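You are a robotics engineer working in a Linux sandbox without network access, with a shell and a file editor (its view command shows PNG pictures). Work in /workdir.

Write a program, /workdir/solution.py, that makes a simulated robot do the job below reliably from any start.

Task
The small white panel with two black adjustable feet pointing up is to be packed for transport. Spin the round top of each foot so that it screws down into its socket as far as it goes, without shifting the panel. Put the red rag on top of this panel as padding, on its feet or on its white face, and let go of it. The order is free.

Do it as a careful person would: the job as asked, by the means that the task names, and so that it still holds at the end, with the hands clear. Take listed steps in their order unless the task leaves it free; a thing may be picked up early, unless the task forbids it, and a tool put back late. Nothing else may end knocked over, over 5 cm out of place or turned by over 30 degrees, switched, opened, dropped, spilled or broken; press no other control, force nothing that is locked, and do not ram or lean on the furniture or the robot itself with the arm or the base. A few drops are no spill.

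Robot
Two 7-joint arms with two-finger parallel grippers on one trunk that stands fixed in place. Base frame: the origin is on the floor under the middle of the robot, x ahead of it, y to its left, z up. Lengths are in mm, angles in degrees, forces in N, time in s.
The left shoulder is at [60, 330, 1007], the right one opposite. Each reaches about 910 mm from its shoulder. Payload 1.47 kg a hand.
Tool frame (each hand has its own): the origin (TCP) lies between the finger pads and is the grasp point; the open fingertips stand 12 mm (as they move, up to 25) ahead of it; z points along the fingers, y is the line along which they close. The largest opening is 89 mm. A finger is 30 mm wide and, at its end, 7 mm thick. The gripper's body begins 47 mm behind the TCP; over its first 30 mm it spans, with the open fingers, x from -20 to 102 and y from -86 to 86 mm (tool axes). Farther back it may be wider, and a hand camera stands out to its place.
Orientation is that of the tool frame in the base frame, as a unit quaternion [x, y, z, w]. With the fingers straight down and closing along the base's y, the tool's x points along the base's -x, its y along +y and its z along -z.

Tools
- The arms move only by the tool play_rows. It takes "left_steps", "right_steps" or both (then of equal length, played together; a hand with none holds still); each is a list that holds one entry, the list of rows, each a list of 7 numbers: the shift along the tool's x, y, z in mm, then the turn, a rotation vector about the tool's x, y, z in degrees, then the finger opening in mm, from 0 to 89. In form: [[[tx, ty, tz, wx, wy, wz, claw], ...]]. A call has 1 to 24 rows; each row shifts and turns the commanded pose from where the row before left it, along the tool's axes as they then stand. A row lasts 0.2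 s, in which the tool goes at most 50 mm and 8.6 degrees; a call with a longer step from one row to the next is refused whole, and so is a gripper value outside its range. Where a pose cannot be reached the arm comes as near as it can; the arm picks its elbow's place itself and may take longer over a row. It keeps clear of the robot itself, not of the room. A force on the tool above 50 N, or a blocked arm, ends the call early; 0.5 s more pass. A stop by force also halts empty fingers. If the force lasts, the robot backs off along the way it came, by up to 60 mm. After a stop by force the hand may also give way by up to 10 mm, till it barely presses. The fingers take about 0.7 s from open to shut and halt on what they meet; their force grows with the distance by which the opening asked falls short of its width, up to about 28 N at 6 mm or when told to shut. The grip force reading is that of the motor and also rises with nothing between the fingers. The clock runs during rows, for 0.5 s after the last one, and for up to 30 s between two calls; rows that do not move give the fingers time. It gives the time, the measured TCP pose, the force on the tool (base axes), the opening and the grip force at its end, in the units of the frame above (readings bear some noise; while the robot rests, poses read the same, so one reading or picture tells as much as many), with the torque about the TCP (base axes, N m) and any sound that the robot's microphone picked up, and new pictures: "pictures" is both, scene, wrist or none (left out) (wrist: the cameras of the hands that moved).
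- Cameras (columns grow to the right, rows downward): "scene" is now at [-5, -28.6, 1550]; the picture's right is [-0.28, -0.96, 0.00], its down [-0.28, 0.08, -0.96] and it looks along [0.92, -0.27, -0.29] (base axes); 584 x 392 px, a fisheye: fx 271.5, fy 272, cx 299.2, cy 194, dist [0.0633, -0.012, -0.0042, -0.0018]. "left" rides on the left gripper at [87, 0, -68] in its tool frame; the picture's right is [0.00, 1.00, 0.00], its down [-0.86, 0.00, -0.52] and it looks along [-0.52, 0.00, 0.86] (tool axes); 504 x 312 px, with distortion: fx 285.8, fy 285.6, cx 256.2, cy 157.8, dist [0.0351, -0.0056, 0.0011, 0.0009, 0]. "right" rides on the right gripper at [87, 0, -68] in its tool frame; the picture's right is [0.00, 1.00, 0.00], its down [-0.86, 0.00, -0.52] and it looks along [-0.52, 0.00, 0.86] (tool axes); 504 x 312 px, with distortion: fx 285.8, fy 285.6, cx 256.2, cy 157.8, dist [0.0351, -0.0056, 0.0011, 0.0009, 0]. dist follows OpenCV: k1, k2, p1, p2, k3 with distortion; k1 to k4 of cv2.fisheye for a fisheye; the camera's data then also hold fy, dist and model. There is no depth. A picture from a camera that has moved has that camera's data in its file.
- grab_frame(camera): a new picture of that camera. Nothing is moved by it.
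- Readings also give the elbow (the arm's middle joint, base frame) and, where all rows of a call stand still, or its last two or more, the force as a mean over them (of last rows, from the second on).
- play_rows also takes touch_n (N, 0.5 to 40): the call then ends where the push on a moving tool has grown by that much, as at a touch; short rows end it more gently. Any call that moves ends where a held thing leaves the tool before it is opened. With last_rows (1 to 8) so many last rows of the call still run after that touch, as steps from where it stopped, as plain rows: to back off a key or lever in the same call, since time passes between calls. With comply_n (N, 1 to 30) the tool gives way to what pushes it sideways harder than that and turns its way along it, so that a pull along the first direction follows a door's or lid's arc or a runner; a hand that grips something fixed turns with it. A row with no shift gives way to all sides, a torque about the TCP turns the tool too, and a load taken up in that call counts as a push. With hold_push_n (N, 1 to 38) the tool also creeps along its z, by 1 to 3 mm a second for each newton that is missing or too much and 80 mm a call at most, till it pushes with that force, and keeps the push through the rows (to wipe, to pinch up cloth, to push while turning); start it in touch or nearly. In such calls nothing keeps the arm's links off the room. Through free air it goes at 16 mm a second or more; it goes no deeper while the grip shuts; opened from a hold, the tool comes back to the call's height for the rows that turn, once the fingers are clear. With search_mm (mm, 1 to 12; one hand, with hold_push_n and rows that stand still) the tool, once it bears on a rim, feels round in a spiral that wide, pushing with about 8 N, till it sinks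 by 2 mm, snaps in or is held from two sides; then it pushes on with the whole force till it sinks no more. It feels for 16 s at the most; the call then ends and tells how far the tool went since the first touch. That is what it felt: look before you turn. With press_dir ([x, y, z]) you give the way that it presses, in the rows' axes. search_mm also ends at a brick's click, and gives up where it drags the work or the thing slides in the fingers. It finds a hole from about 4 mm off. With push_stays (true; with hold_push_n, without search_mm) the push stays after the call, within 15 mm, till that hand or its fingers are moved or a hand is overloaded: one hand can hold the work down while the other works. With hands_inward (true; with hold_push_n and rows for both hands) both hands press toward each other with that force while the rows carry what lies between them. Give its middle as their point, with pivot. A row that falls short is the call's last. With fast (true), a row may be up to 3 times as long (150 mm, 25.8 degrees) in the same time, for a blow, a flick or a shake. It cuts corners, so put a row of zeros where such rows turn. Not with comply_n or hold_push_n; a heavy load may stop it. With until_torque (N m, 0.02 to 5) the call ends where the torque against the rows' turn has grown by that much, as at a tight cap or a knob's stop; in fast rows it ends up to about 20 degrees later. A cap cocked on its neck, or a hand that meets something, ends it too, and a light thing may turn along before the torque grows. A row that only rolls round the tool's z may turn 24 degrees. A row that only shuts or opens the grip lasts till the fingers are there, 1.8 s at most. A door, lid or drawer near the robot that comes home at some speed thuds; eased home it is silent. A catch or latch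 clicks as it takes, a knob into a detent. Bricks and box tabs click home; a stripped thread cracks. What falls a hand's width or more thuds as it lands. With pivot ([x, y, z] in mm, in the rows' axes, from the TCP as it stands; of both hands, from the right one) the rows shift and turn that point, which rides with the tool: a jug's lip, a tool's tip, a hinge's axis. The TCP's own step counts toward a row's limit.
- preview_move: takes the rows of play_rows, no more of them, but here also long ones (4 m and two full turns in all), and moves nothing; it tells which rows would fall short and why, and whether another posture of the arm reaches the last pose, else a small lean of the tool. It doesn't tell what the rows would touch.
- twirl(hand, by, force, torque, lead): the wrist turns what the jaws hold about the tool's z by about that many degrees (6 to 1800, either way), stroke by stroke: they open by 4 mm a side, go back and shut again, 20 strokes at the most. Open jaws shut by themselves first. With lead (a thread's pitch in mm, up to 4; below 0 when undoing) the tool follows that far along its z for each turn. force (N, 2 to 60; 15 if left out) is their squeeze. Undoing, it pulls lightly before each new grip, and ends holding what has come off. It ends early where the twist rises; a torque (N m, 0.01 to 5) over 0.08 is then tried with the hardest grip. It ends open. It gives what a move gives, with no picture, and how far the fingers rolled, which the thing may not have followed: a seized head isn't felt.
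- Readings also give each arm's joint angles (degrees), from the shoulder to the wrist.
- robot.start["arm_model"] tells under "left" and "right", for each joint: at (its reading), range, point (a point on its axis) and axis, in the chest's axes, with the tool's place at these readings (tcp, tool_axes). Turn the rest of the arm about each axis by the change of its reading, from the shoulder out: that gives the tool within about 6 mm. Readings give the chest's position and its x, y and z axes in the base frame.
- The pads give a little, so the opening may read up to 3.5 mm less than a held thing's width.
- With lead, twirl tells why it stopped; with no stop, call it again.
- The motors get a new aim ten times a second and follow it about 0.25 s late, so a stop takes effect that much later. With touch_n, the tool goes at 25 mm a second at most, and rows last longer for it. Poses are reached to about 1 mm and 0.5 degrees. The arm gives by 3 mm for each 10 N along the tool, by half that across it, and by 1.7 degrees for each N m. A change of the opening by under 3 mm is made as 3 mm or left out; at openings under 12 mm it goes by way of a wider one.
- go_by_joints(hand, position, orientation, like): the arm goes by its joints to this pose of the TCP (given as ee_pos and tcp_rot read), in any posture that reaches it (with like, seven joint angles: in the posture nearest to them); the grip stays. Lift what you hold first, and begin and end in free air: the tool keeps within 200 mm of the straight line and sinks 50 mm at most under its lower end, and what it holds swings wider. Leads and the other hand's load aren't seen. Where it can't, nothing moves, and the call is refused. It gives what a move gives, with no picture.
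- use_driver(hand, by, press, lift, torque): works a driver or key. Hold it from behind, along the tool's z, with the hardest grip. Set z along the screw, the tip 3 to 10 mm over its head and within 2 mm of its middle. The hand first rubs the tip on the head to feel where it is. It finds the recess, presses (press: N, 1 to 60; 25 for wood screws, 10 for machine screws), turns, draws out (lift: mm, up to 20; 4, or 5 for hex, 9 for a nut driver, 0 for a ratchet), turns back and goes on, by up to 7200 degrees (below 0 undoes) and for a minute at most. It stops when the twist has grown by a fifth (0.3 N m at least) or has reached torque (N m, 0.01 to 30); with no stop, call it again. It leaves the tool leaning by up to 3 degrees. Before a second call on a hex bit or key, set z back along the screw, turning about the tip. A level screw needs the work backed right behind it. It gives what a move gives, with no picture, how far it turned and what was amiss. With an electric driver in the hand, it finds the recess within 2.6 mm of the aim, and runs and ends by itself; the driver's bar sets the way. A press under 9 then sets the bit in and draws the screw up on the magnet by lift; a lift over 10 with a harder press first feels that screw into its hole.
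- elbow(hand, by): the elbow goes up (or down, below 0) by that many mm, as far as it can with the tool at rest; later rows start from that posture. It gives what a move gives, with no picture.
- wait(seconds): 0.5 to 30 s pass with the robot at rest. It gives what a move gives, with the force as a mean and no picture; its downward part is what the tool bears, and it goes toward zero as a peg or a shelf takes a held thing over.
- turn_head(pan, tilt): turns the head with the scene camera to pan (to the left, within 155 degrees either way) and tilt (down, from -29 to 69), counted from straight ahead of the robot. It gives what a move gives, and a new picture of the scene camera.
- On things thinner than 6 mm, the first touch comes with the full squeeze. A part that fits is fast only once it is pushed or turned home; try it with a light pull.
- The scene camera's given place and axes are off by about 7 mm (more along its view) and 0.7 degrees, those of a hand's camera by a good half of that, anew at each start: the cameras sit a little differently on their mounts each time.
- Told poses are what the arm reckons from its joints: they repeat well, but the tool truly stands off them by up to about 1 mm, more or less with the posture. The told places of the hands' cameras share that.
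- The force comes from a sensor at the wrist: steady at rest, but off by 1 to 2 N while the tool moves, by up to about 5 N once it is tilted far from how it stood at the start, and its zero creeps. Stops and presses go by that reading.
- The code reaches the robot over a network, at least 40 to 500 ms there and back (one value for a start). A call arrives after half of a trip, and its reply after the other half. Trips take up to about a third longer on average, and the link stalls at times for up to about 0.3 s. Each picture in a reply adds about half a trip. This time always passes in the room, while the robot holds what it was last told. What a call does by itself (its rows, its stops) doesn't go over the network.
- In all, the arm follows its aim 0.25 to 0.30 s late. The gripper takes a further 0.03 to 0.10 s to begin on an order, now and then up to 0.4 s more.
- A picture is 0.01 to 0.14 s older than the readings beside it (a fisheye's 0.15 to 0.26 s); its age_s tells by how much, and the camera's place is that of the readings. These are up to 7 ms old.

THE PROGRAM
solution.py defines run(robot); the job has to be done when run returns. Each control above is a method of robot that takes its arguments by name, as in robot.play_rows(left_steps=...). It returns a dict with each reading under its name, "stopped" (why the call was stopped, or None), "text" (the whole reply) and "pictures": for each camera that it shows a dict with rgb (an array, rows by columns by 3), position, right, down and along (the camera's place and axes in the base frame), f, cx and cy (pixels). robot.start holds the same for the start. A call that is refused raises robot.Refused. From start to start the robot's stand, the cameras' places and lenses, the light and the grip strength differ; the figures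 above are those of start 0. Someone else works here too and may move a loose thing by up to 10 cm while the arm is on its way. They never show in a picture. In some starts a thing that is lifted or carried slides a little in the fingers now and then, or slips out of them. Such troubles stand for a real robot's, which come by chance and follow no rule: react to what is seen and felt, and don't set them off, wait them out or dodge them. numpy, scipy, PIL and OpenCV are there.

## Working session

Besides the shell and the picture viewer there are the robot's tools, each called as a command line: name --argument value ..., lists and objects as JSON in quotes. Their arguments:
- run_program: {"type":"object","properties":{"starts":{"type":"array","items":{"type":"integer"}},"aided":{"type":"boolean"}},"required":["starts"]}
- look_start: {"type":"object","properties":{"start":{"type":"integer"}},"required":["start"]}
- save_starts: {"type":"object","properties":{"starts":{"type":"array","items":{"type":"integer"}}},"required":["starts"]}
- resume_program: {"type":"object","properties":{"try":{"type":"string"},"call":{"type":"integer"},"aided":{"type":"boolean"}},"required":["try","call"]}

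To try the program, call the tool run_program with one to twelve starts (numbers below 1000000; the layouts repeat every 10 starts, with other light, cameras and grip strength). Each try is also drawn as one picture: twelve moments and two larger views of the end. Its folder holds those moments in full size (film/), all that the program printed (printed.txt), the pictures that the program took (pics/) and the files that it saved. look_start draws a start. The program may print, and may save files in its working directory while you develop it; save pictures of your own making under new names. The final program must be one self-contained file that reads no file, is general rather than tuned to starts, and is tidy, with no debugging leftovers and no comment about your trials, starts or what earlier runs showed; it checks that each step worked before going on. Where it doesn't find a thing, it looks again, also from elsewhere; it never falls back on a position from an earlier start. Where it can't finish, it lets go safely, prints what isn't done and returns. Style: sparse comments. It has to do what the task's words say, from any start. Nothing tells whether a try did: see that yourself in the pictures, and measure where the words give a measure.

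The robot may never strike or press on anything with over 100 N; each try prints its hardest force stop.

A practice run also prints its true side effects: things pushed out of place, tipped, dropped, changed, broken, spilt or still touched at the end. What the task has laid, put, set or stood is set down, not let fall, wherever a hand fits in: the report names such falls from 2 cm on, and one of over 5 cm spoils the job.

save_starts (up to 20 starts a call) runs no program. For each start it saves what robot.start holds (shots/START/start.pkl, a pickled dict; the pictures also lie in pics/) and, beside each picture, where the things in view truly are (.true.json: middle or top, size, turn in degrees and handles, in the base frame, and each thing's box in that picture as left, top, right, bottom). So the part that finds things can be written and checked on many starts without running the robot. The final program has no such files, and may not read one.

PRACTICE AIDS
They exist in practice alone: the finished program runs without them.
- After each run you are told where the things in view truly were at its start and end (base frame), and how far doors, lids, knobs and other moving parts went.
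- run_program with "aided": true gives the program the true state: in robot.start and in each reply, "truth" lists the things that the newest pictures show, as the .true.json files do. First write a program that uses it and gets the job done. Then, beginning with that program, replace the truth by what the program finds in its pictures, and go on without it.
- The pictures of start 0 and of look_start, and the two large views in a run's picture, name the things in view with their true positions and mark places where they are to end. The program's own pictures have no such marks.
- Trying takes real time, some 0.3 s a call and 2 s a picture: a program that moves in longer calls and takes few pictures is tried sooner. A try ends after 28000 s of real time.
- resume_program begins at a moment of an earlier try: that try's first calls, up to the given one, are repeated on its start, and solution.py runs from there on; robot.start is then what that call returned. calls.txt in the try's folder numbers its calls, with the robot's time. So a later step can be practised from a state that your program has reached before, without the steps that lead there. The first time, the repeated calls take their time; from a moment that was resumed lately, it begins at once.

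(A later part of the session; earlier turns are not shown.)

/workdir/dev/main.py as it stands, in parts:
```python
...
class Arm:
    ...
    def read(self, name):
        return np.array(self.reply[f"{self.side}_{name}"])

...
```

```bash
cd /workdir; ls -la . dev; wc -l dev/main.py; cat dev/main.py
```

```text
.:
total 6572
drwxr-xr-x  7 agent agent    4096 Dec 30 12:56 .
drwxr-xr-x 22 root  root     4096 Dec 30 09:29 ..
drwxr-xr-x  2 agent agent    4096 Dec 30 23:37 dev
-rw-r--r--  1 agent agent  999759 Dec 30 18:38 m.png
-rw-r--r--  1 agent agent 1029374 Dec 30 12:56 m2.png
-rw-r--r--  1 agent agent 1689880 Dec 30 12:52 m_right.png
-rw-r--r--  1 agent agent 2934753 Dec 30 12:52 m_scene.png
drwxr-xr-x  2 agent agent    4096 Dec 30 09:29 pics
drwxr-xr-x 48 agent agent    4096 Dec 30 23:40 runs
drwxr-xr-x 22 agent agent    4096 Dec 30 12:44 shots
-rw-r--r--  1 agent agent     540 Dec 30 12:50 show_truth.py
-rw-r--r--  1 agent agent   29656 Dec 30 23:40 solution.py
drwxr-xr-x  3 agent agent    4096 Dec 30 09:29 start0

dev:
total 164
drwxr-xr-x 2 agent agent  4096 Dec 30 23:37 .
drwxr-xr-x 7 agent agent  4096 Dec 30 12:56 ..
-rw-r--r-- 1 agent agent  1065 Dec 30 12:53 cam.py
-rw-r--r-- 1 agent agent  1360 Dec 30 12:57 head.py
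-rw-r--r-- 1 agent agent  1803 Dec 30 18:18 head2.py
-rw-r--r-- 1 agent agent   774 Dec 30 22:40 keys.py
-rw-r--r-- 1 agent agent  1833 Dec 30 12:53 kin.py
-rw-r--r-- 1 agent agent 28846 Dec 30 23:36 main.py
-rw-r--r-- 1 agent agent 27089 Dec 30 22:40 main_v2.py
-rw-r--r-- 1 agent agent 28090 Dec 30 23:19 main_v3.py
-rw-r--r-- 1 agent agent   555 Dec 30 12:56 mont.py
-rw-r--r-- 1 agent agent   648 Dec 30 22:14 show.py
-rw-r--r-- 1 agent agent   797 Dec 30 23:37 snag.py
-rw-r--r-- 1 agent agent  2281 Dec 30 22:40 stage.py
-rw-r--r-- 1 agent agent  1115 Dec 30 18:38 t1.py
-rw-r--r-- 1 agent agent  2421 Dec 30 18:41 t2.py
-rw-r--r-- 1 agent agent  1019 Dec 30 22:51 t3.py
-rw-r--r-- 1 agent agent  1679 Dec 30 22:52 t4.py
-rw-r--r-- 1 agent agent  1235 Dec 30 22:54 t6.py
-rw-r--r-- 1 agent agent  5672 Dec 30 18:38 vision.py
-rw-r--r-- 1 agent agent  1630 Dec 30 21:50 wrap.py
656 dev/main.py
"""Screw down both adjustable feet of the white panel, then lay the red rag between them.

Lengths are in mm, angles in degrees, forces in N, torques in N m.
A foot's place is the middle of its top face.
"""
import cv2
import numpy as np
from scipy.spatial.transform import Rotation

PANEL_SIZE = np.array([300.0, 200.0])
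FOOT_SPACING = 170.0
FOOT_HEIGHT = 100.0
TOP_RADIUS = 26.5
TOP_THICKNESS = 17.0
SOCKET_RADIUS = 17.5
FLANGE_RADIUS = 36.0

OPEN, SHUT, RELEASE = 89.0, 0.0, 35.0
LOOK_BACK = 40.0
TURN_PER_ROW = 0.7
STOP_TORQUE = 0.1
HOLD_DOWN = 10.0
YIELD_PER_NEWTON = 0.2
MOST_TURN = 1080.0
CARRY_HEIGHT = 100.0
RELEASE_HEIGHT = 42.0
SLOPES_OUT = (1.0, 0.3, 0.0)
MARGIN = 12.0
ATTEMPTS = 6
# Ways to look over the work: turn to the left, head tilt, height of the hands.
OUTLOOKS = [(0, 35, 1250), (0, 45, 1320), (25, 35, 1280), (-25, 35, 1280)]
# Ways to work a foot, best first: pitch of the fingers, half the swing of a stroke.
STROKES = [(50, 30), (46, 30), (42, 30), (42, 25), (38, 25), (38, 20), (34, 20), (30, 20), (30, 12), (25, 8)]

UP = np.array([0.0, 0.0, 1.0])


class Failed(Exception):
    """A step did not work out."""


def length(vectors):
    return np.linalg.norm(vectors, axis=-1)


def bearing(vector):
    return np.degrees(np.arctan2(vector[1], vector[0]))


def attitude(yaw, pitch):
    """Tool axes as columns: fingers pitched down and closing level, camera on top."""
    yaw, pitch = np.radians([yaw, pitch])
    z = np.array([np.cos(pitch) * np.cos(yaw), np.cos(pitch) * np.sin(yaw), -np.sin(pitch)])
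    y = np.array([np.sin(yaw), -np.cos(yaw), 0.0])
    return np.column_stack([np.cross(y, z), y, z])


def level_turn(angle):
    return Rotation.from_rotvec(np.radians(angle) * UP).as_matrix()


def level_grid(centre, half, cell):
    steps = np.arange(-half, half + cell / 2, cell)
    x, y = np.meshgrid(steps, steps, indexing="ij")
    return np.stack([x, y, 0 * x], axis=-1) + centre


# ---------------------------------------------------------------- seeing

def sample(view, image, points):
    """The image's values at a 2-D array of base-frame points, and which of them are in view."""
    axes = np.array([view["right"], view["down"], view["along"]])
    x, y, z = np.moveaxis((points - view["position"]) @ axes.T, -1, 0)
    ahead = z > 0.4 * np.hypot(x, y) + 1
    x, y = x / np.where(ahead, z, np.inf), y / np.where(ahead, z, np.inf)
    r, k = np.hypot(x, y) + 1e-9, view["dist"]
    if view["model"] == "fisheye":
        gain = np.arctan(r) * np.polyval([*k[::-1], 1], np.arctan(r) ** 2) / r
    else:
        gain = np.polyval([k[4], k[1], k[0], 1], r ** 2)
    u = (x * gain * view["f"] + view["cx"]).astype(np.float32)
    v = (y * gain * view["fy"] + view["cy"]).astype(np.float32)
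    seen = ahead & (u >= 0) & (u <= image.shape[1] - 1) & (v >= 0) & (v <= image.shape[0] - 1)
    return cv2.remap(image, u, v, cv2.INTER_LINEAR, borderMode=cv2.BORDER_REPLICATE), seen


def balanced(view):
    """The picture with its whites brought to 1."""
    rgb = cv2.GaussianBlur(view["rgb"].astype(np.float32), (0, 0), 0.7)
    grey = rgb.min(axis=2)
    low, high = np.percentile(grey, [70, 95])
    return rgb / np.median(rgb[(grey >= low) & (grey <= high)], axis=0)


def blackness(view):
    return np.clip((0.6 - balanced(view).max(axis=2)) / 0.25, 0, 1)


def redness(view):
    red, green, blue = np.moveaxis(balanced(view), -1, 0)
    strong = red - np.maximum(green, blue) > 0.03 + 0.15 * red
    return (strong & (green - blue < 0.3 * (red - blue))).astype(np.float32)


def spot_score(layer, radius, cell, side=UP):
    """How much each place looks like the middle of a dark spot with light ground on that side."""
    offsets = level_grid(0, cell * np.ceil((radius + 16) / cell), cell)
    r = length(offsets)
    core, ring = r < radius - 3, (r > radius + 4) & (r < radius + 16) & (offsets @ side >= 0)
    return cv2.filter2D(layer, -1, (core / core.sum() - ring / ring.sum()).astype(np.float32))


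def find_feet(views, centre, half, heights):
    """The two feet, roughly, where the views agree on top, socket and flange; or None."""
    cell = 5.0
    grid = level_grid(centre * (1 - UP), half, cell)
    parts = [(TOP_THICKNESS / 2, TOP_RADIUS), (0.6 * FOOT_HEIGHT, SOCKET_RADIUS), (FOOT_HEIGHT, FLANGE_RADIUS)]
    score = np.zeros((len(heights), *grid.shape[:2]))
    for view in views:
        black = blackness(view)
        for level, height in enumerate(heights):
            for below, radius in parts:
                layer, seen = sample(view, black, grid + (height - below) * UP)
                score[level] += spot_score(layer, radius, cell) * seen / len(parts) / len(views)
    feet = []
    for _ in range(2):
        level, i, j = np.unravel_index(score.argmax(), score.shape)
        if score[level, i, j] < 0.36:
            return None
        feet.append(grid[i, j] + heights[level] * UP)
        score[:, abs(length(grid - grid[i, j]) - FOOT_SPACING) > 25] = 0
        score[abs(heights - heights[level]) > 25] = 0
    return np.array(feet)


def find_top(view, guess, reach):
    """A foot's place and the bearing of its white tick, from a close view; or None."""
    cell = 1.5
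    grid = level_grid(guess, reach + 45, cell)
    layer, seen = sample(view, blackness(view), grid)
    away = -np.array(view["down"])  # the near side of the rim blends into the flange
    score = spot_score(layer, TOP_RADIUS, cell, away) * seen * (length(grid - guess) <= reach)
    if score.max() < 0.5:
        return None
    centre = grid[np.unravel_index(score.argmax(), score.shape)]

    grey, eye = balanced(view).mean(axis=2), np.array(view["position"])
    offsets = np.arange(-180, 180, 2)
    angles = bearing(away) + offsets
    spokes = np.column_stack([np.cos(np.radians(angles)), np.sin(np.radians(angles)), 0 * angles])
    circle = spokes + UP
    radii = np.linspace(0.7, 1.3, 61) * TOP_RADIUS
    far_side = abs(offsets) <= 112
    for _ in range(3):
        shade, seen = sample(view, grey, centre + spokes[:, None] * radii[:, None])
        rise = shade[:, 4:] - shade[:, :-4]
        near_peak = abs(np.arange(rise.shape[1]) - rise.argmax(axis=1)[:, None]) < 8
        weight = np.maximum(rise - 0.4 * rise.max(axis=1, keepdims=True), 1e-9) * near_peak
        rim = weight @ radii[2:-2] / weight.sum(axis=1)
        usable = far_side & seen.all(axis=1) & (shade[:, :8].max(axis=1) < 0.5) & (rise.max(axis=1) > 0.04)
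        good = usable
        for tolerance in (3.0, 1.5, 1.0):
            if good.sum() < 0.55 * far_side.sum():
                return None
            fit = np.linalg.lstsq(circle[good], rim[good], rcond=None)[0]
            good = usable & (abs(circle @ fit - rim) < tolerance)
        centre = eye + (centre + fit * (1 - UP) - eye) * TOP_RADIUS / fit[2]

    inner = np.linspace(0.6, 0.85, 6) * TOP_RADIUS
    ring = sample(view, grey, centre + spokes[:, None] * inner[:, None])[0].mean(axis=1)
    contrast = ring - np.maximum(np.roll(ring, 8), np.roll(ring, -8))
    return (centre, angles[contrast.argmax()]) if contrast.max() > 0.08 else None


def find_rag(views, centre, half):
    """Points of the largest red patch at the height of centre, seen twice if views allow; or None."""
    cell = 4.0
    grid = level_grid(centre, half, cell)
    votes = sum(np.multiply(*sample(view, redness(view), grid)) > 0.5 for view in views)
    mask = (votes >= min(2, len(views))).astype(np.uint8)
    mask = cv2.morphologyEx(mask, cv2.MORPH_CLOSE, np.ones((5, 5), np.uint8))
    mask = cv2.morphologyEx(mask, cv2.MORPH_OPEN, np.ones((3, 3), np.uint8))
    count, labels, stats, _ = cv2.connectedComponentsWithStats(mask)
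    areas = stats[1:, cv2.CC_STAT_AREA] * cell ** 2
    if count < 2 or areas.max() < 2500:
        return None
    return grid[labels == 1 + areas.argmax()]


# ---------------------------------------------------------------- moving

class Arm:
    def __init__(self, robot, side):
        self.robot, self.side, self.reply = robot, side, robot.start
        self.sign = 1 if side == "left" else -1
        model = robot.start["arm_model"][side]
        joints = np.array(model["point"])
        self.shoulder = robot.start["chest position"] + joints[1] @ robot.start["chest axes"]
        self.span = length(joints[3] - joints[1]) + length(joints[5] - joints[3])
        self.wrist = model["tool_axes"] @ (joints[5] - model["tcp"])

    def read(self, name):
        return np.array(self.reply[f"{self.side}_{name}"])

    def pose(self):
        return self.read("ee_pos"), Rotation.from_quat(self.read("tcp_rot")).as_matrix()

    def picture(self):
        return self.robot.grab_frame(camera=self.side)["pictures"][self.side]

    def reaches(self, points, axes, stretch):
        """Whether the shoulder and wrist stay within that share of the arm's span."""
        x, y, z = ((self.shoulder - np.atleast_2d(points)) @ axes).T
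        needed = np.hypot(z - self.wrist[2], np.hypot(x, y) - length(self.wrist[:2]))
        return needed.max() <= stretch * self.span

    def play(self, rows, **options):
        """Plays the rows; False if they were stopped."""
        for first in range(0, len(rows), 24):
            steps = {f"{self.side}_steps": [np.array(rows[first:first + 24], float).tolist()]}
            self.reply = self.robot.play_rows(**steps, **options)
            if self.reply["stopped"]:
                return False
        return True

    def grip(self, opening):
        self.play([[0] * 6 + [opening]])

    def glide(self, position, axes, opening, step=30.0, turn=6.0, rest=0, **options):
        """A straight move, then so many rows at rest; False if it was stopped."""
        start, frame = self.pose()
        spin = Rotation.from_matrix(frame.T @ axes).as_rotvec()
        count = int(np.ceil(max(1, length(position - start) / step, np.degrees(length(spin)) / turn)))
        rows = []
        for i in range(count):
            shift = (position - start) @ frame @ Rotation.from_rotvec(spin * i / count).as_matrix()
            rows.append([*shift / count, *np.degrees(spin) / count, opening])
        return self.play(rows + [[0] * 6 + [opening]] * rest, **options)

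    def move(self, position, axes, opening, **options):
        """A straight move that has to arrive."""
        if not self.glide(position, axes, opening, **options):
            raise Failed(f"the {self.side} hand was stopped on its way")
        if length(self.pose()[0] - position) > 8:
            raise Failed(f"the {self.side} hand fell short")

    def swing(self, position, axes):
        """A move through free air into a posture with the elbow up."""
        if length(self.pose()[0] - position) < 5:
            return self.move(position, axes, OPEN)
        posture = [float(-self.sign * bearing(position - self.shoulder)), 0, 0, 110, 0, 20, 0]
        try:
            self.reply = self.robot.go_by_joints(
                hand=self.side, position=position.tolist(),
                orientation=Rotation.from_matrix(axes).as_quat().tolist(), like=posture)
        except self.robot.Refused:
            pass
        if length(self.pose()[0] - position) > 5 or self.read("gripper_width") < OPEN - 5:
            self.move(position, axes, OPEN)

    def withdraw(self, opening, slope=1.0):
        """Lets go and backs the hand away."""
        if self.read("gripper_width") < opening - 3:
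            self.grip(opening)
        position, axes = self.pose()
        for waypoint in way_out(position, axes, slope):
            self.glide(waypoint, axes, opening, step=10)


def way_out(position, axes, slope):
    """Two waypoints: back along the fingers, at that share of their slope, and then up."""
    back = -75 * axes[:, 2]
    return position + back * [1, 1, slope], position + back + 70 * UP


def clearance(points, axes, opening, feet):
    """The least gap between the feet and the hand, with the TCP at any of the points."""
    depths = np.array([TOP_THICKNESS / 2, 0.45 * FOOT_HEIGHT, 0.75 * FOOT_HEIGHT])
    radii = np.array([TOP_RADIUS + 2, SOCKET_RADIUS, SOCKET_RADIUS])
    balls = feet[:, None] - depths[:, None] * UP
    local = (balls - np.reshape(points, (-1, 1, 1, 3))) @ axes
    fingers, knuckles = opening / 2 + 12, 51 + 0.39 * opening
    boxes = [([-16, -fingers, -20], [16, fingers, 25]),
             ([-18, -knuckles, -95], [18, knuckles, -30]),
             ([-42, -53, -300], [42, 53, -47]),
             ([0, -25, -130], [102, 25, -47])]
    return min((length(local - np.clip(local, low, high)) - radii).min() for low, high in boxes)


# ---------------------------------------------------------------- the feet

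class Turner:
    """Turns one foot clockwise, stroke by stroke, by swinging the hand round the foot's axis."""

    def __init__(self, arm, top):
        self.arm, self.top = arm, top
        self.camera_error = np.zeros(3)
        self.middle_yaw = bearing(top - arm.shoulder)
        strokes = [(pitch, half) for pitch, half in STROKES
                   if arm.reaches(self.pivot(), attitude(self.middle_yaw + half, pitch), 0.965)]
        if not strokes:
            raise Failed("a foot is out of reach")
        self.pitch, self.half = strokes[0]
< truncated lines 345-362 >
... step=15, turn=5, rest=2)
        return self.measure(20)

    def approach(self):
        """Comes up to the foot; seen from both ends of the stroke, it shows the camera's own error."""
        axes = self.axes(0)
        self.arm.swing(self.pivot() - 140 * axes[:, 2], axes)
        self.top, tick = self.measure(45)
        equations, sightings = [np.hstack([np.zeros((3, 3)), 0.05 * np.eye(3)])], [np.zeros(3)]
        for offset in (0, -self.half, self.half):
            self.top, tick = self.look(offset)
            equations.append(np.hstack([np.eye(3), self.arm.pose()[1]]))
            sightings.append(self.top)
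        equations, sightings = np.vstack(equations), np.concatenate(sightings)
        solution = np.linalg.lstsq(equations, sightings, rcond=None)[0]
        if abs(equations @ solution - sightings).max() > 2.5:
            raise Failed("a foot moved while it was measured")
        self.top, self.camera_error = solution[:3], solution[3:]
        return tick

    def take_hold(self):
        """Grips the top by its rim, and gives the force that the free hand read."""
        arm, axes = self.arm, self.axes(self.half)
        arm.move(self.pivot(), axes, OPEN, step=5, rest=1, touch_n=5)
        for _ in range(3):
            arm.move(self.pivot(), axes, 2 * TOP_RADIUS + 16, rest=3)
            if length((arm.pose()[0] - self.pivot())[:2]) < 0.6:
                break
        unloaded = arm.read("contact_force")
        arm.play([[0] * 6 + [SHUT]] * 6)
        if abs(arm.read("gripper_width") - 2 * TOP_RADIUS) > 4:
            raise Failed("the fingers did not close on a foot's top")
        for _ in range(2):
            arm.glide(self.eased(unloaded), arm.pose()[1], SHUT, rest=3)
        return unloaded

    def eased(self, unloaded):
        """Where the hand bears straight down on the foot, which holds the panel in place."""
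        push = self.arm.read("contact_force") - unloaded - HOLD_DOWN * UP
        return self.arm.pose()[0] + np.clip(YIELD_PER_NEWTON * push, -1.5, 1.5)

    def twist(self, angle, per_row, torque, unloaded):
        """Turns on, following the top down; True if the torque rose."""
        turned = level_turn(-angle) @ self.arm.pose()[1]
        if self.arm.glide(self.eased(unloaded), turned, SHUT, turn=per_row, rest=3, until_torque=torque):
            return False
        if "torque" not in self.arm.reply["stopped"]:
            raise Failed("the hand was stopped while turning a foot")
        return True

    def stroke(self):
        """One slow stroke; True if it ended on the foot's stop, felt three times running."""
        unloaded = self.take_hold()
        for _ in range(10):
            ahead = bearing(self.arm.pose()[1][:, 2]) - (self.middle_yaw - self.half)
            if ahead < 2:
                return False
            piece = ahead / np.ceil(ahead / (20 * TURN_PER_ROW))
            if self.twist(piece, TURN_PER_ROW, STOP_TORQUE, unloaded):
                if all(self.twist(3, TURN_PER_ROW / 3, 1.5 * STOP_TORQUE, unloaded) for _ in range(2)):
                    return True
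        raise Failed("a foot drags")

    def screw_down(self):
        try:
            tick, total = self.approach(), 0.0
            while total < MOST_TURN:
                seated = self.stroke()
                self.arm.grip(OPEN)
                place, new_tick = self.look(self.half)
                turned = (tick - new_tick + 180) % 360 - 180
                tick, total = new_tick, total + turned
                # Aiming at the same spot each time keeps small shoves from adding up.
                if length((place - self.top)[:2]) < 3:
                    place[:2] = self.top[:2]
                self.top = place
                if seated:
                    print(f"A foot is down at its stop after {total:.0f} degrees.")
                    return
                if turned < self.half:
                    raise Failed("a foot's top did not turn with the hand")
            raise Failed("a foot came to no stop")
        finally:
            if length(self.arm.pose()[0] - self.top) < 100:
                self.arm.withdraw(OPEN)


# ---------------------------------------------------------------- the rag

def attitudes(arm, point, pitches):
    toward = bearing(point - arm.shoulder)
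    return [attitude(toward + turn, pitch) for turn in (0, -10, 10, -20, 20, -30, 30, -40, 40) for pitch in pitches]


def lookout(point, axes):
    """Where the TCP stands for its camera to face the point."""
    return point + 45 * axes[:, 0] - 170 * axes[:, 2]


def plan_picking(arm, spot, feet):
    """Tool axes and opening with which the hand reaches the spot, clear of the feet."""
    for opening in (OPEN, 60.0):
        for axes in attitudes(arm, spot, (58, 52, 46, 40, 34)):
            path = np.vstack([np.linspace(lookout(spot, axes), spot + 50 * UP, 8),
                              np.linspace(spot, spot + CARRY_HEIGHT * UP, 8)])
            if arm.reaches(path, axes, 0.98) and clearance(path, axes, opening, feet) > MARGIN:
                return axes, opening
    return None


def face_middle(feet):
    return feet.mean(axis=0) - FOOT_HEIGHT * UP


def plan_placing(arm, feet):
    """The release pose nearest the panel's middle that keeps the hand clear of the feet."""
    middle = face_middle(feet) + RELEASE_HEIGHT * UP
    for point in sorted(level_grid(middle, 56, 7).reshape(-1, 3), key=lambda p: length(p - middle)):
        for axes in attitudes(arm, point, (48, 42, 36)):
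            ends = [point + (CARRY_HEIGHT - RELEASE_HEIGHT) * UP, *way_out(point, axes, min(SLOPES_OUT))]
            path = np.linspace(point, ends, 6).reshape(-1, 3)
            if arm.reaches(path, axes, 0.975) and clearance(path, axes, RELEASE, feet) > MARGIN:
                return point, axes
    return None


def pinch_spot(patch, side):
    """The middle of the rag's half on that side; with no side, of the whole rag."""
    along = patch @ side
    return patch[along >= np.median(along)].mean(axis=0)


def plan_side(arm, patch, feet):
    """The side by which this hand takes the rag so that it lands mid-panel; None if it cannot."""
    picking, placing = plan_picking(arm, patch.mean(axis=0), feet), plan_placing(arm, feet)
    if picking is None or placing is None:
        return None
    (pick_axes, _), (point, place_axes) = picking, placing
    side = level_turn(bearing(pick_axes[:, 2]) - bearing(place_axes[:, 2])) @ (point - face_middle(feet))
    return side if plan_picking(arm, pinch_spot(patch, side), feet) else np.zeros(3)


def share_on_panel(points, feet):
    local = (points - face_middle(feet)) @ level_turn(bearing(feet[1] - feet[0]))
    return (abs(local[:, :2]) <= PANEL_SIZE / 2).all(axis=1).mean()


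def holds_rag(arm):
    """Cloth keeps the fingers apart, or shows right at their tips."""
    if arm.read("gripper_width") > 2:
        return True
    position, axes = arm.pose()
    view = arm.picture()
    return sample(view, redness(view), level_grid(position + 35 * axes[:, 2], 12, 2))[0].mean() > 0.3


def pinch_rag(arm, patch, side, feet):
    """Looks at the rag from above, feels down to what it lies on and gathers it in the fingers."""
    spot = pinch_spot(patch, side)
    for attempt in range(4):
        plan = plan_picking(arm, spot, feet)
        if plan is None:
            raise Failed("the rag is out of reach")
        axes, opening = plan
        if attempt == 0:
            arm.swing(lookout(spot, axes), axes)
        else:
            arm.move(lookout(spot, axes), axes, OPEN)
        patch = find_rag([arm.picture()], spot, 220)
        if patch is None:
            raise Failed("the rag is not where it was seen")
        before, spot = spot, pinch_spot(patch, side)
        if length(spot - before) < 15:
            break
    else:
        raise Failed("the rag keeps moving")
    arm.move(spot + 50 * UP, axes, opening, step=25)
    patch = find_rag([arm.picture()], spot, 150)
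    if patch is None or (length(patch - spot) < 35).sum() < 60:
        raise Failed("the rag is not under the hand")
    if arm.glide(spot - 70 * UP, axes, opening, step=5, touch_n=4):
        raise Failed("nothing was felt under the rag")
    # The fingertips advance as they shut, so the hand backs off meanwhile.
    closing = [[0, 0, -back, 0, 0, 0, share * opening] for back, share in ((4, 0.8), (4, 0.5), (3, 0.2))]
    arm.play(closing + [[0] * 6 + [SHUT]] * 4)
    if not holds_rag(arm):
        raise Failed("the fingers caught no cloth")


def carry_rag(arm, point, axes, feet):
    """Carries the rag low, rising over the feet only if they are in the way."""
    start, frame = arm.pose()
    spins = np.linspace(0, Rotation.from_matrix(frame.T @ axes).as_rotvec(), 16)
    frames = frame @ Rotation.from_rotvec(spins).as_matrix()
    for height in (CARRY_HEIGHT, CARRY_HEIGHT + 30, CARRY_HEIGHT + 60):
        level = (face_middle(feet)[2] + height) * UP
        path = np.linspace(start * (1 - UP) + level, point * (1 - UP) + level, len(frames))
        if min(clearance(*pose, 10, feet) for pose in zip(path, frames)) > MARGIN:
            break
    if height > CARRY_HEIGHT:
        arm.move(path[0], frame, SHUT, step=15)
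    if not (arm.glide(path[-1], axes, SHUT, step=18, turn=4) and holds_rag(arm)):
        raise Failed("the rag slipped out on the way")
    arm.move(point + (CARRY_HEIGHT - RELEASE_HEIGHT) * UP, axes, SHUT, step=15)


def let_go(arm, watcher):
    """Slides the fingers out of the cloth; if it clings, sets it down again and slides out flatter."""
    position, axes = arm.pose()
    opening = float(np.clip(arm.read("gripper_width"), RELEASE, OPEN))
    for slope in SLOPES_OUT:
        if length(arm.pose()[0] - position) > 5:
            arm.glide(position, axes, opening, step=5, touch_n=4)
        arm.withdraw(opening, slope)
        if find_rag([watcher.picture()], arm.pose()[0] - 30 * UP, 56) is None:
            return
    raise Failed("the rag clings to the hand")


# ---------------------------------------------------------------- the job

class Job:
    def __init__(self, robot):
        self.robot = robot
        self.arms = [Arm(robot, "right"), Arm(robot, "left")]
        self.feet = None

    def nearest_first(self, point):
        return sorted(self.arms, key=lambda arm: length(point - arm.shoulder))

    def park(self, turn=0, height=OUTLOOKS[0][2]):
        for arm in self.arms:
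            arm.swing(np.array([480.0, 300.0 * arm.sign, height]), attitude(turn - 27 * arm.sign, 21))

    def outlooks(self):
        """Pictures of all three cameras with the hands clear, from one outlook after another."""
        for turn, tilt, height in OUTLOOKS:
            self.park(turn, height)
            scene = self.robot.turn_head(pan=turn, tilt=tilt)["pictures"]["scene"]
            yield [scene] + [arm.picture() for arm in self.arms]

    def ordered(self, feet):
        """The feet in the order that they had before; at first, the nearer one leads."""
        along = feet.mean(axis=0) * (1 - UP) if self.feet is None else self.feet[1] - self.feet[0]
        return feet[np.argsort(feet @ along)]

    def locate_feet(self):
        for views in self.outlooks():
            feet = find_feet(views, np.array([700.0, 0.0, 0.0]), 450, np.arange(820.0, 1200.0, 8.0))
            if feet is not None:
                self.feet = self.ordered(feet)
                return
        raise Failed("the panel's feet were not found")

    def follow_panel(self, views):
        """Keeps the feet's close-up places unless the panel is seen to have been moved."""
        middle = self.feet.mean(axis=0)
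        feet = find_feet(views, middle, 250, middle[2] + np.arange(-8.0, 9.0, 4.0))
        if feet is not None and length((self.ordered(feet) - self.feet)[:, :2]).min() > 25:
            self.feet = self.ordered(feet)

    def locate_rag(self):
        for views in self.outlooks():
            self.follow_panel(views)
            patch = find_rag(views, face_middle(self.feet) + 12 * UP, 500)
            if patch is not None:
                return patch
        raise Failed("the rag was not found")

    def screw_down(self, index, attempt):
        if self.feet is None or attempt > 0:
            self.locate_feet()
        turner = Turner(self.nearest_first(self.feet.mean(axis=0))[0], self.feet[index])
        turner.screw_down()
        self.feet[index] = turner.top

    def move_rag(self, patch):
        for arm in self.nearest_first(patch.mean(axis=0)):
            side = plan_side(arm, patch, self.feet)
            if side is not None:
                break
        else:
            raise Failed("no hand reaches both the rag and the panel")
        watcher = self.arms[1 - self.arms.index(arm)]
        try:
            pinch_rag(arm, patch, side, self.feet)
            position, axes = arm.pose()
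            position[2] = face_middle(self.feet)[2] + CARRY_HEIGHT
            if not (arm.glide(position, axes, SHUT, step=15) and holds_rag(arm)):
                raise Failed("the rag slipped out as it was lifted")
            self.follow_panel([watcher.picture()])
            plan = plan_placing(arm, self.feet)
            if plan is None:
                raise Failed("the panel is out of reach")
            carry_rag(arm, *plan, self.feet)
            arm.glide(*plan, SHUT, step=5, touch_n=3)
        except Failed:
            if arm.read("gripper_width") < RELEASE and holds_rag(arm):
                position, axes = arm.pose()
                arm.glide(position - 120 * UP, axes, SHUT, step=5, touch_n=3)
            raise
        finally:
            if arm.pose()[0][2] < self.feet[:, 2].max() + 50:
                let_go(arm, watcher)

    def lay_rag(self, attempt):
        patch = self.locate_rag()
        if share_on_panel(patch, self.feet) < 0.9:
            self.move_rag(patch - 12 * UP)
            if share_on_panel(self.locate_rag(), self.feet) < 0.9:
                raise Failed("the rag does not lie well on the panel")
        print("The rag lies on the panel.")

    def persist(self, step):
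        """Tries a step a few times; gives why it failed, or None."""
        for attempt in range(ATTEMPTS):
            try:
                return step(attempt)
            except (Failed, self.robot.Refused) as trouble:
                reason = str(trouble)
                print(f"Attempt {attempt + 1}: {reason}.")
        return reason


def run(robot):
    job = Job(robot)
    undone = {
        "screwing down the nearer foot": job.persist(lambda attempt: job.screw_down(0, attempt)),
        "screwing down the farther foot": job.persist(lambda attempt: job.screw_down(1, attempt)),
        "laying the rag on the panel": "the panel was not found" if job.feet is None else job.persist(job.lay_rag),
    }
    if any(undone.values()):
        undone["drawing the hands clear"] = job.persist(lambda attempt: job.park())
    for step, reason in undone.items():
        if reason:
            print(f"Not done: {step} ({reason}).")
```

```bash
cd /workdir; cat dev/snag.py; ls tries 2>/dev/null | tail -30
```

```text
def run(robot):
    global way_out, find_rag
    from PIL import Image
    left, right = Arm(robot, "left"), Arm(robot, "right")
    real_way, real_find, n = way_out, find_rag, [0]
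    def old(position, axes, slope):
        global way_out
        way_out = real_way
        return [position + 70 * UP - 70 * axes[:, 2]]
    if FORCE: way_out = old
    def spy(views, centre, half):
        r = real_find(views, centre, half)
        Image.fromarray(views[0]["rgb"]).save(f"x_{n[0]}.png"); n[0] += 1
        print("check", centre.round(), "area", None if r is None else len(r) * 16, "raw", sample(views[0], redness(views[0]), level_grid(centre, half, 4))[0].sum() * 16)
        return r
    find_rag = spy
    let_go(left, right)
    Job.park(type("J", (), {"arms": [left]}))
    right.picture()
```

```bash
cd /workdir; sed -n 283,318p dev/main.py; cp dev/main.py dev/main_v4.py; sed -i 's/^SLOPES_OUT = .*/SLOPES_OUT = (0.3, 0.0, 0.0)/' dev/main.py; (cat dev/main.py; echo "FORCE = False"; cat dev/snag.py) > solution.py; ls runs | tail -20
```

```text
    boxes = [([-16, -fingers, -20], [16, fingers, 25]),
             ([-18, -knuckles, -95], [18, knuckles, -30]),
             ([-42, -53, -300], [42, 53, -47]),
             ([0, -25, -130], [102, 25, -47])]
    return min((length(local - np.clip(local, low, high)) - radii).min() for low, high in boxes)


# ---------------------------------------------------------------- the feet

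class Turner:
    """Turns one foot clockwise, stroke by stroke, by swinging the hand round the foot's axis."""

    def __init__(self, arm, top):
        self.arm, self.top = arm, top
        self.camera_error = np.zeros(3)
        self.middle_yaw = bearing(top - arm.shoulder)
        strokes = [(pitch, half) for pitch, half in STROKES
                   if arm.reaches(self.pivot(), attitude(self.middle_yaw + half, pitch), 0.965)]
        if not strokes:
            raise Failed("a foot is out of reach")
        self.pitch, self.half = strokes[0]

    def pivot(self):
        return self.top - TOP_THICKNESS / 2 * UP

    def axes(self, offset):
        return attitude(self.middle_yaw + offset, self.pitch)

    def measure(self, reach):
        """The foot's place and the bearing of its tick, from the hand's camera."""
        error = self.arm.pose()[1] @ self.camera_error
        found = find_top(self.arm.picture(), self.top + error, reach)
        if found is None or abs(found[0][2] - self.top[2]) > reach:
            raise Failed("a foot is not where it was seen")
        return found[0] - error, found[1]

011_start3
011_start4
011_start5
011_start6
011_start7
011_start8
011_start9
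012_start30
012_start31
012_start32
012_start33
012_start34
012_start35
012_start36
012_start37
012_start38
012_start39
013_start34
014_start34
015_start34
```

resume_program --try "012_start34" --call 164 --aided true

```text
start 34: the program ran to its end; ended at 464 s after 7 calls; force stops 0; side effects: none; picture: runs/016_start34/film.png
truly, at the start (base frame, mm): left adjustable foot middle [695.0, -90.0, 1040.0], turned to 180.0 degrees (shut 0.0, open 720.0); right adjustable foot middle [865.0, -90.0, 1043.0], turned to 270.0 degrees (shut 0.0, open 720.0); red rag middle [804.0, 151.0, 943.0], its own corners [[809.0, 176.0, 926.0], [841.0, 113.0, 928.0], [882.0, 92.0, 926.0], [711.0, 174.0, 927.0]], 30% lying open; upturned base panel middle [780.0, -90.0, 963.0], turned 0.0 degrees; left leg thread middle [695.0, -90.0, 1003.0], slid to 5.0 (shut 0.0, open 20.0)
truly, at the end (base frame, mm): left adjustable foot middle [697.0, -89.0, 1036.0], turned to -0.0 degrees (shut 0.0, open 720.0); right adjustable foot middle [867.0, -91.0, 1036.0], turned to 0.1 degrees (shut 0.0, open 720.0); red rag middle [796.0, -73.0, 965.0], its own corners [[857.0, -54.0, 945.0], [806.0, -123.0, 949.0], [835.0, -145.0, 944.0], [766.0, -5.0, 945.0]], 22% lying open; upturned base panel middle [782.0, -90.0, 963.0], turned -1.0 degrees; left leg thread middle [697.0, -89.0, 998.0], slid to -0.0 (shut 0.0, open 20.0)
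truly, parts that move: left adjustable foot turns from 0 (shut) to 720 (open) degrees: 180 at the start, -0 to 180 on the way, -0 at the end; right adjustable foot turns from 0 (shut) to 720 (open) degrees: 270 at the start, 0.1 to 270 on the way, 0.1 at the end; left leg thread slides from 0 (shut) to 20 (open) mm: 5 at the start, -0 to 5 on the way, -0 at the end; end sliding window slides from 0 (shut) to 780 (open) mm: 0 at the start, 0 to 0 on the way, 0 at the end; right leg thread slides from 0 (shut) to 20 (open) mm: 0 at the start, 0 to 0 on the way, 0 at the end
check [ 761.    3. 1073.] area None raw 0.0
```

View /workdir/runs/016_start34/film.png

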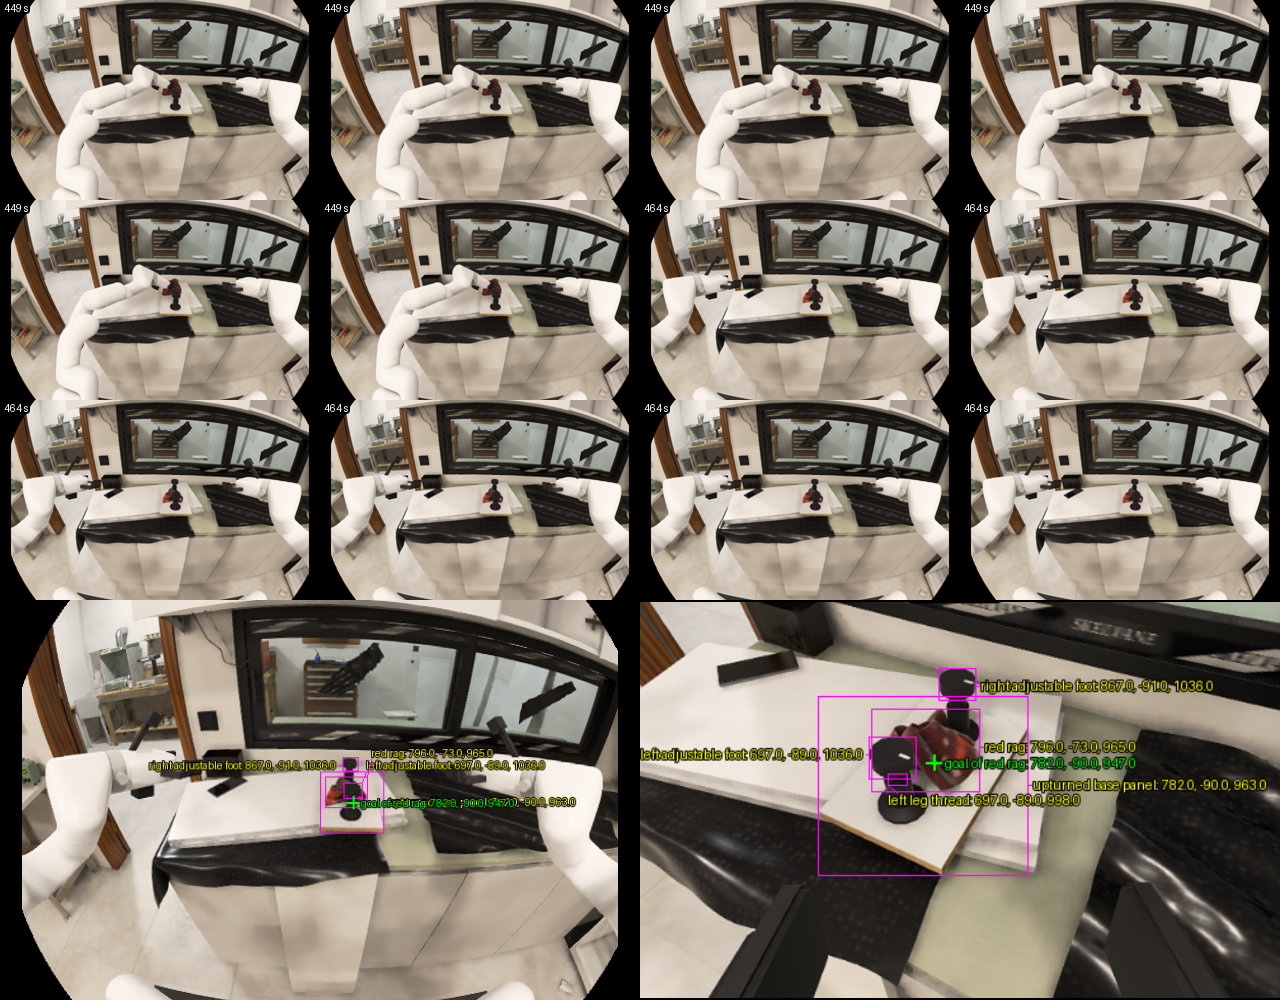

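```bash
cd /workdir; sed -i 's/^SLOPES_OUT = .*/SLOPES_OUT = (0.3, 0.1, 0.0)/' dev/main.py; cp dev/main.py solution.py; python -c "import ast,sys; ast.parse(open('solution.py').read()); print('ok')"; python -m pyflakes solution.py 2>&1 | head
```

```text
ok
python3.13: No module named pyflakes
```

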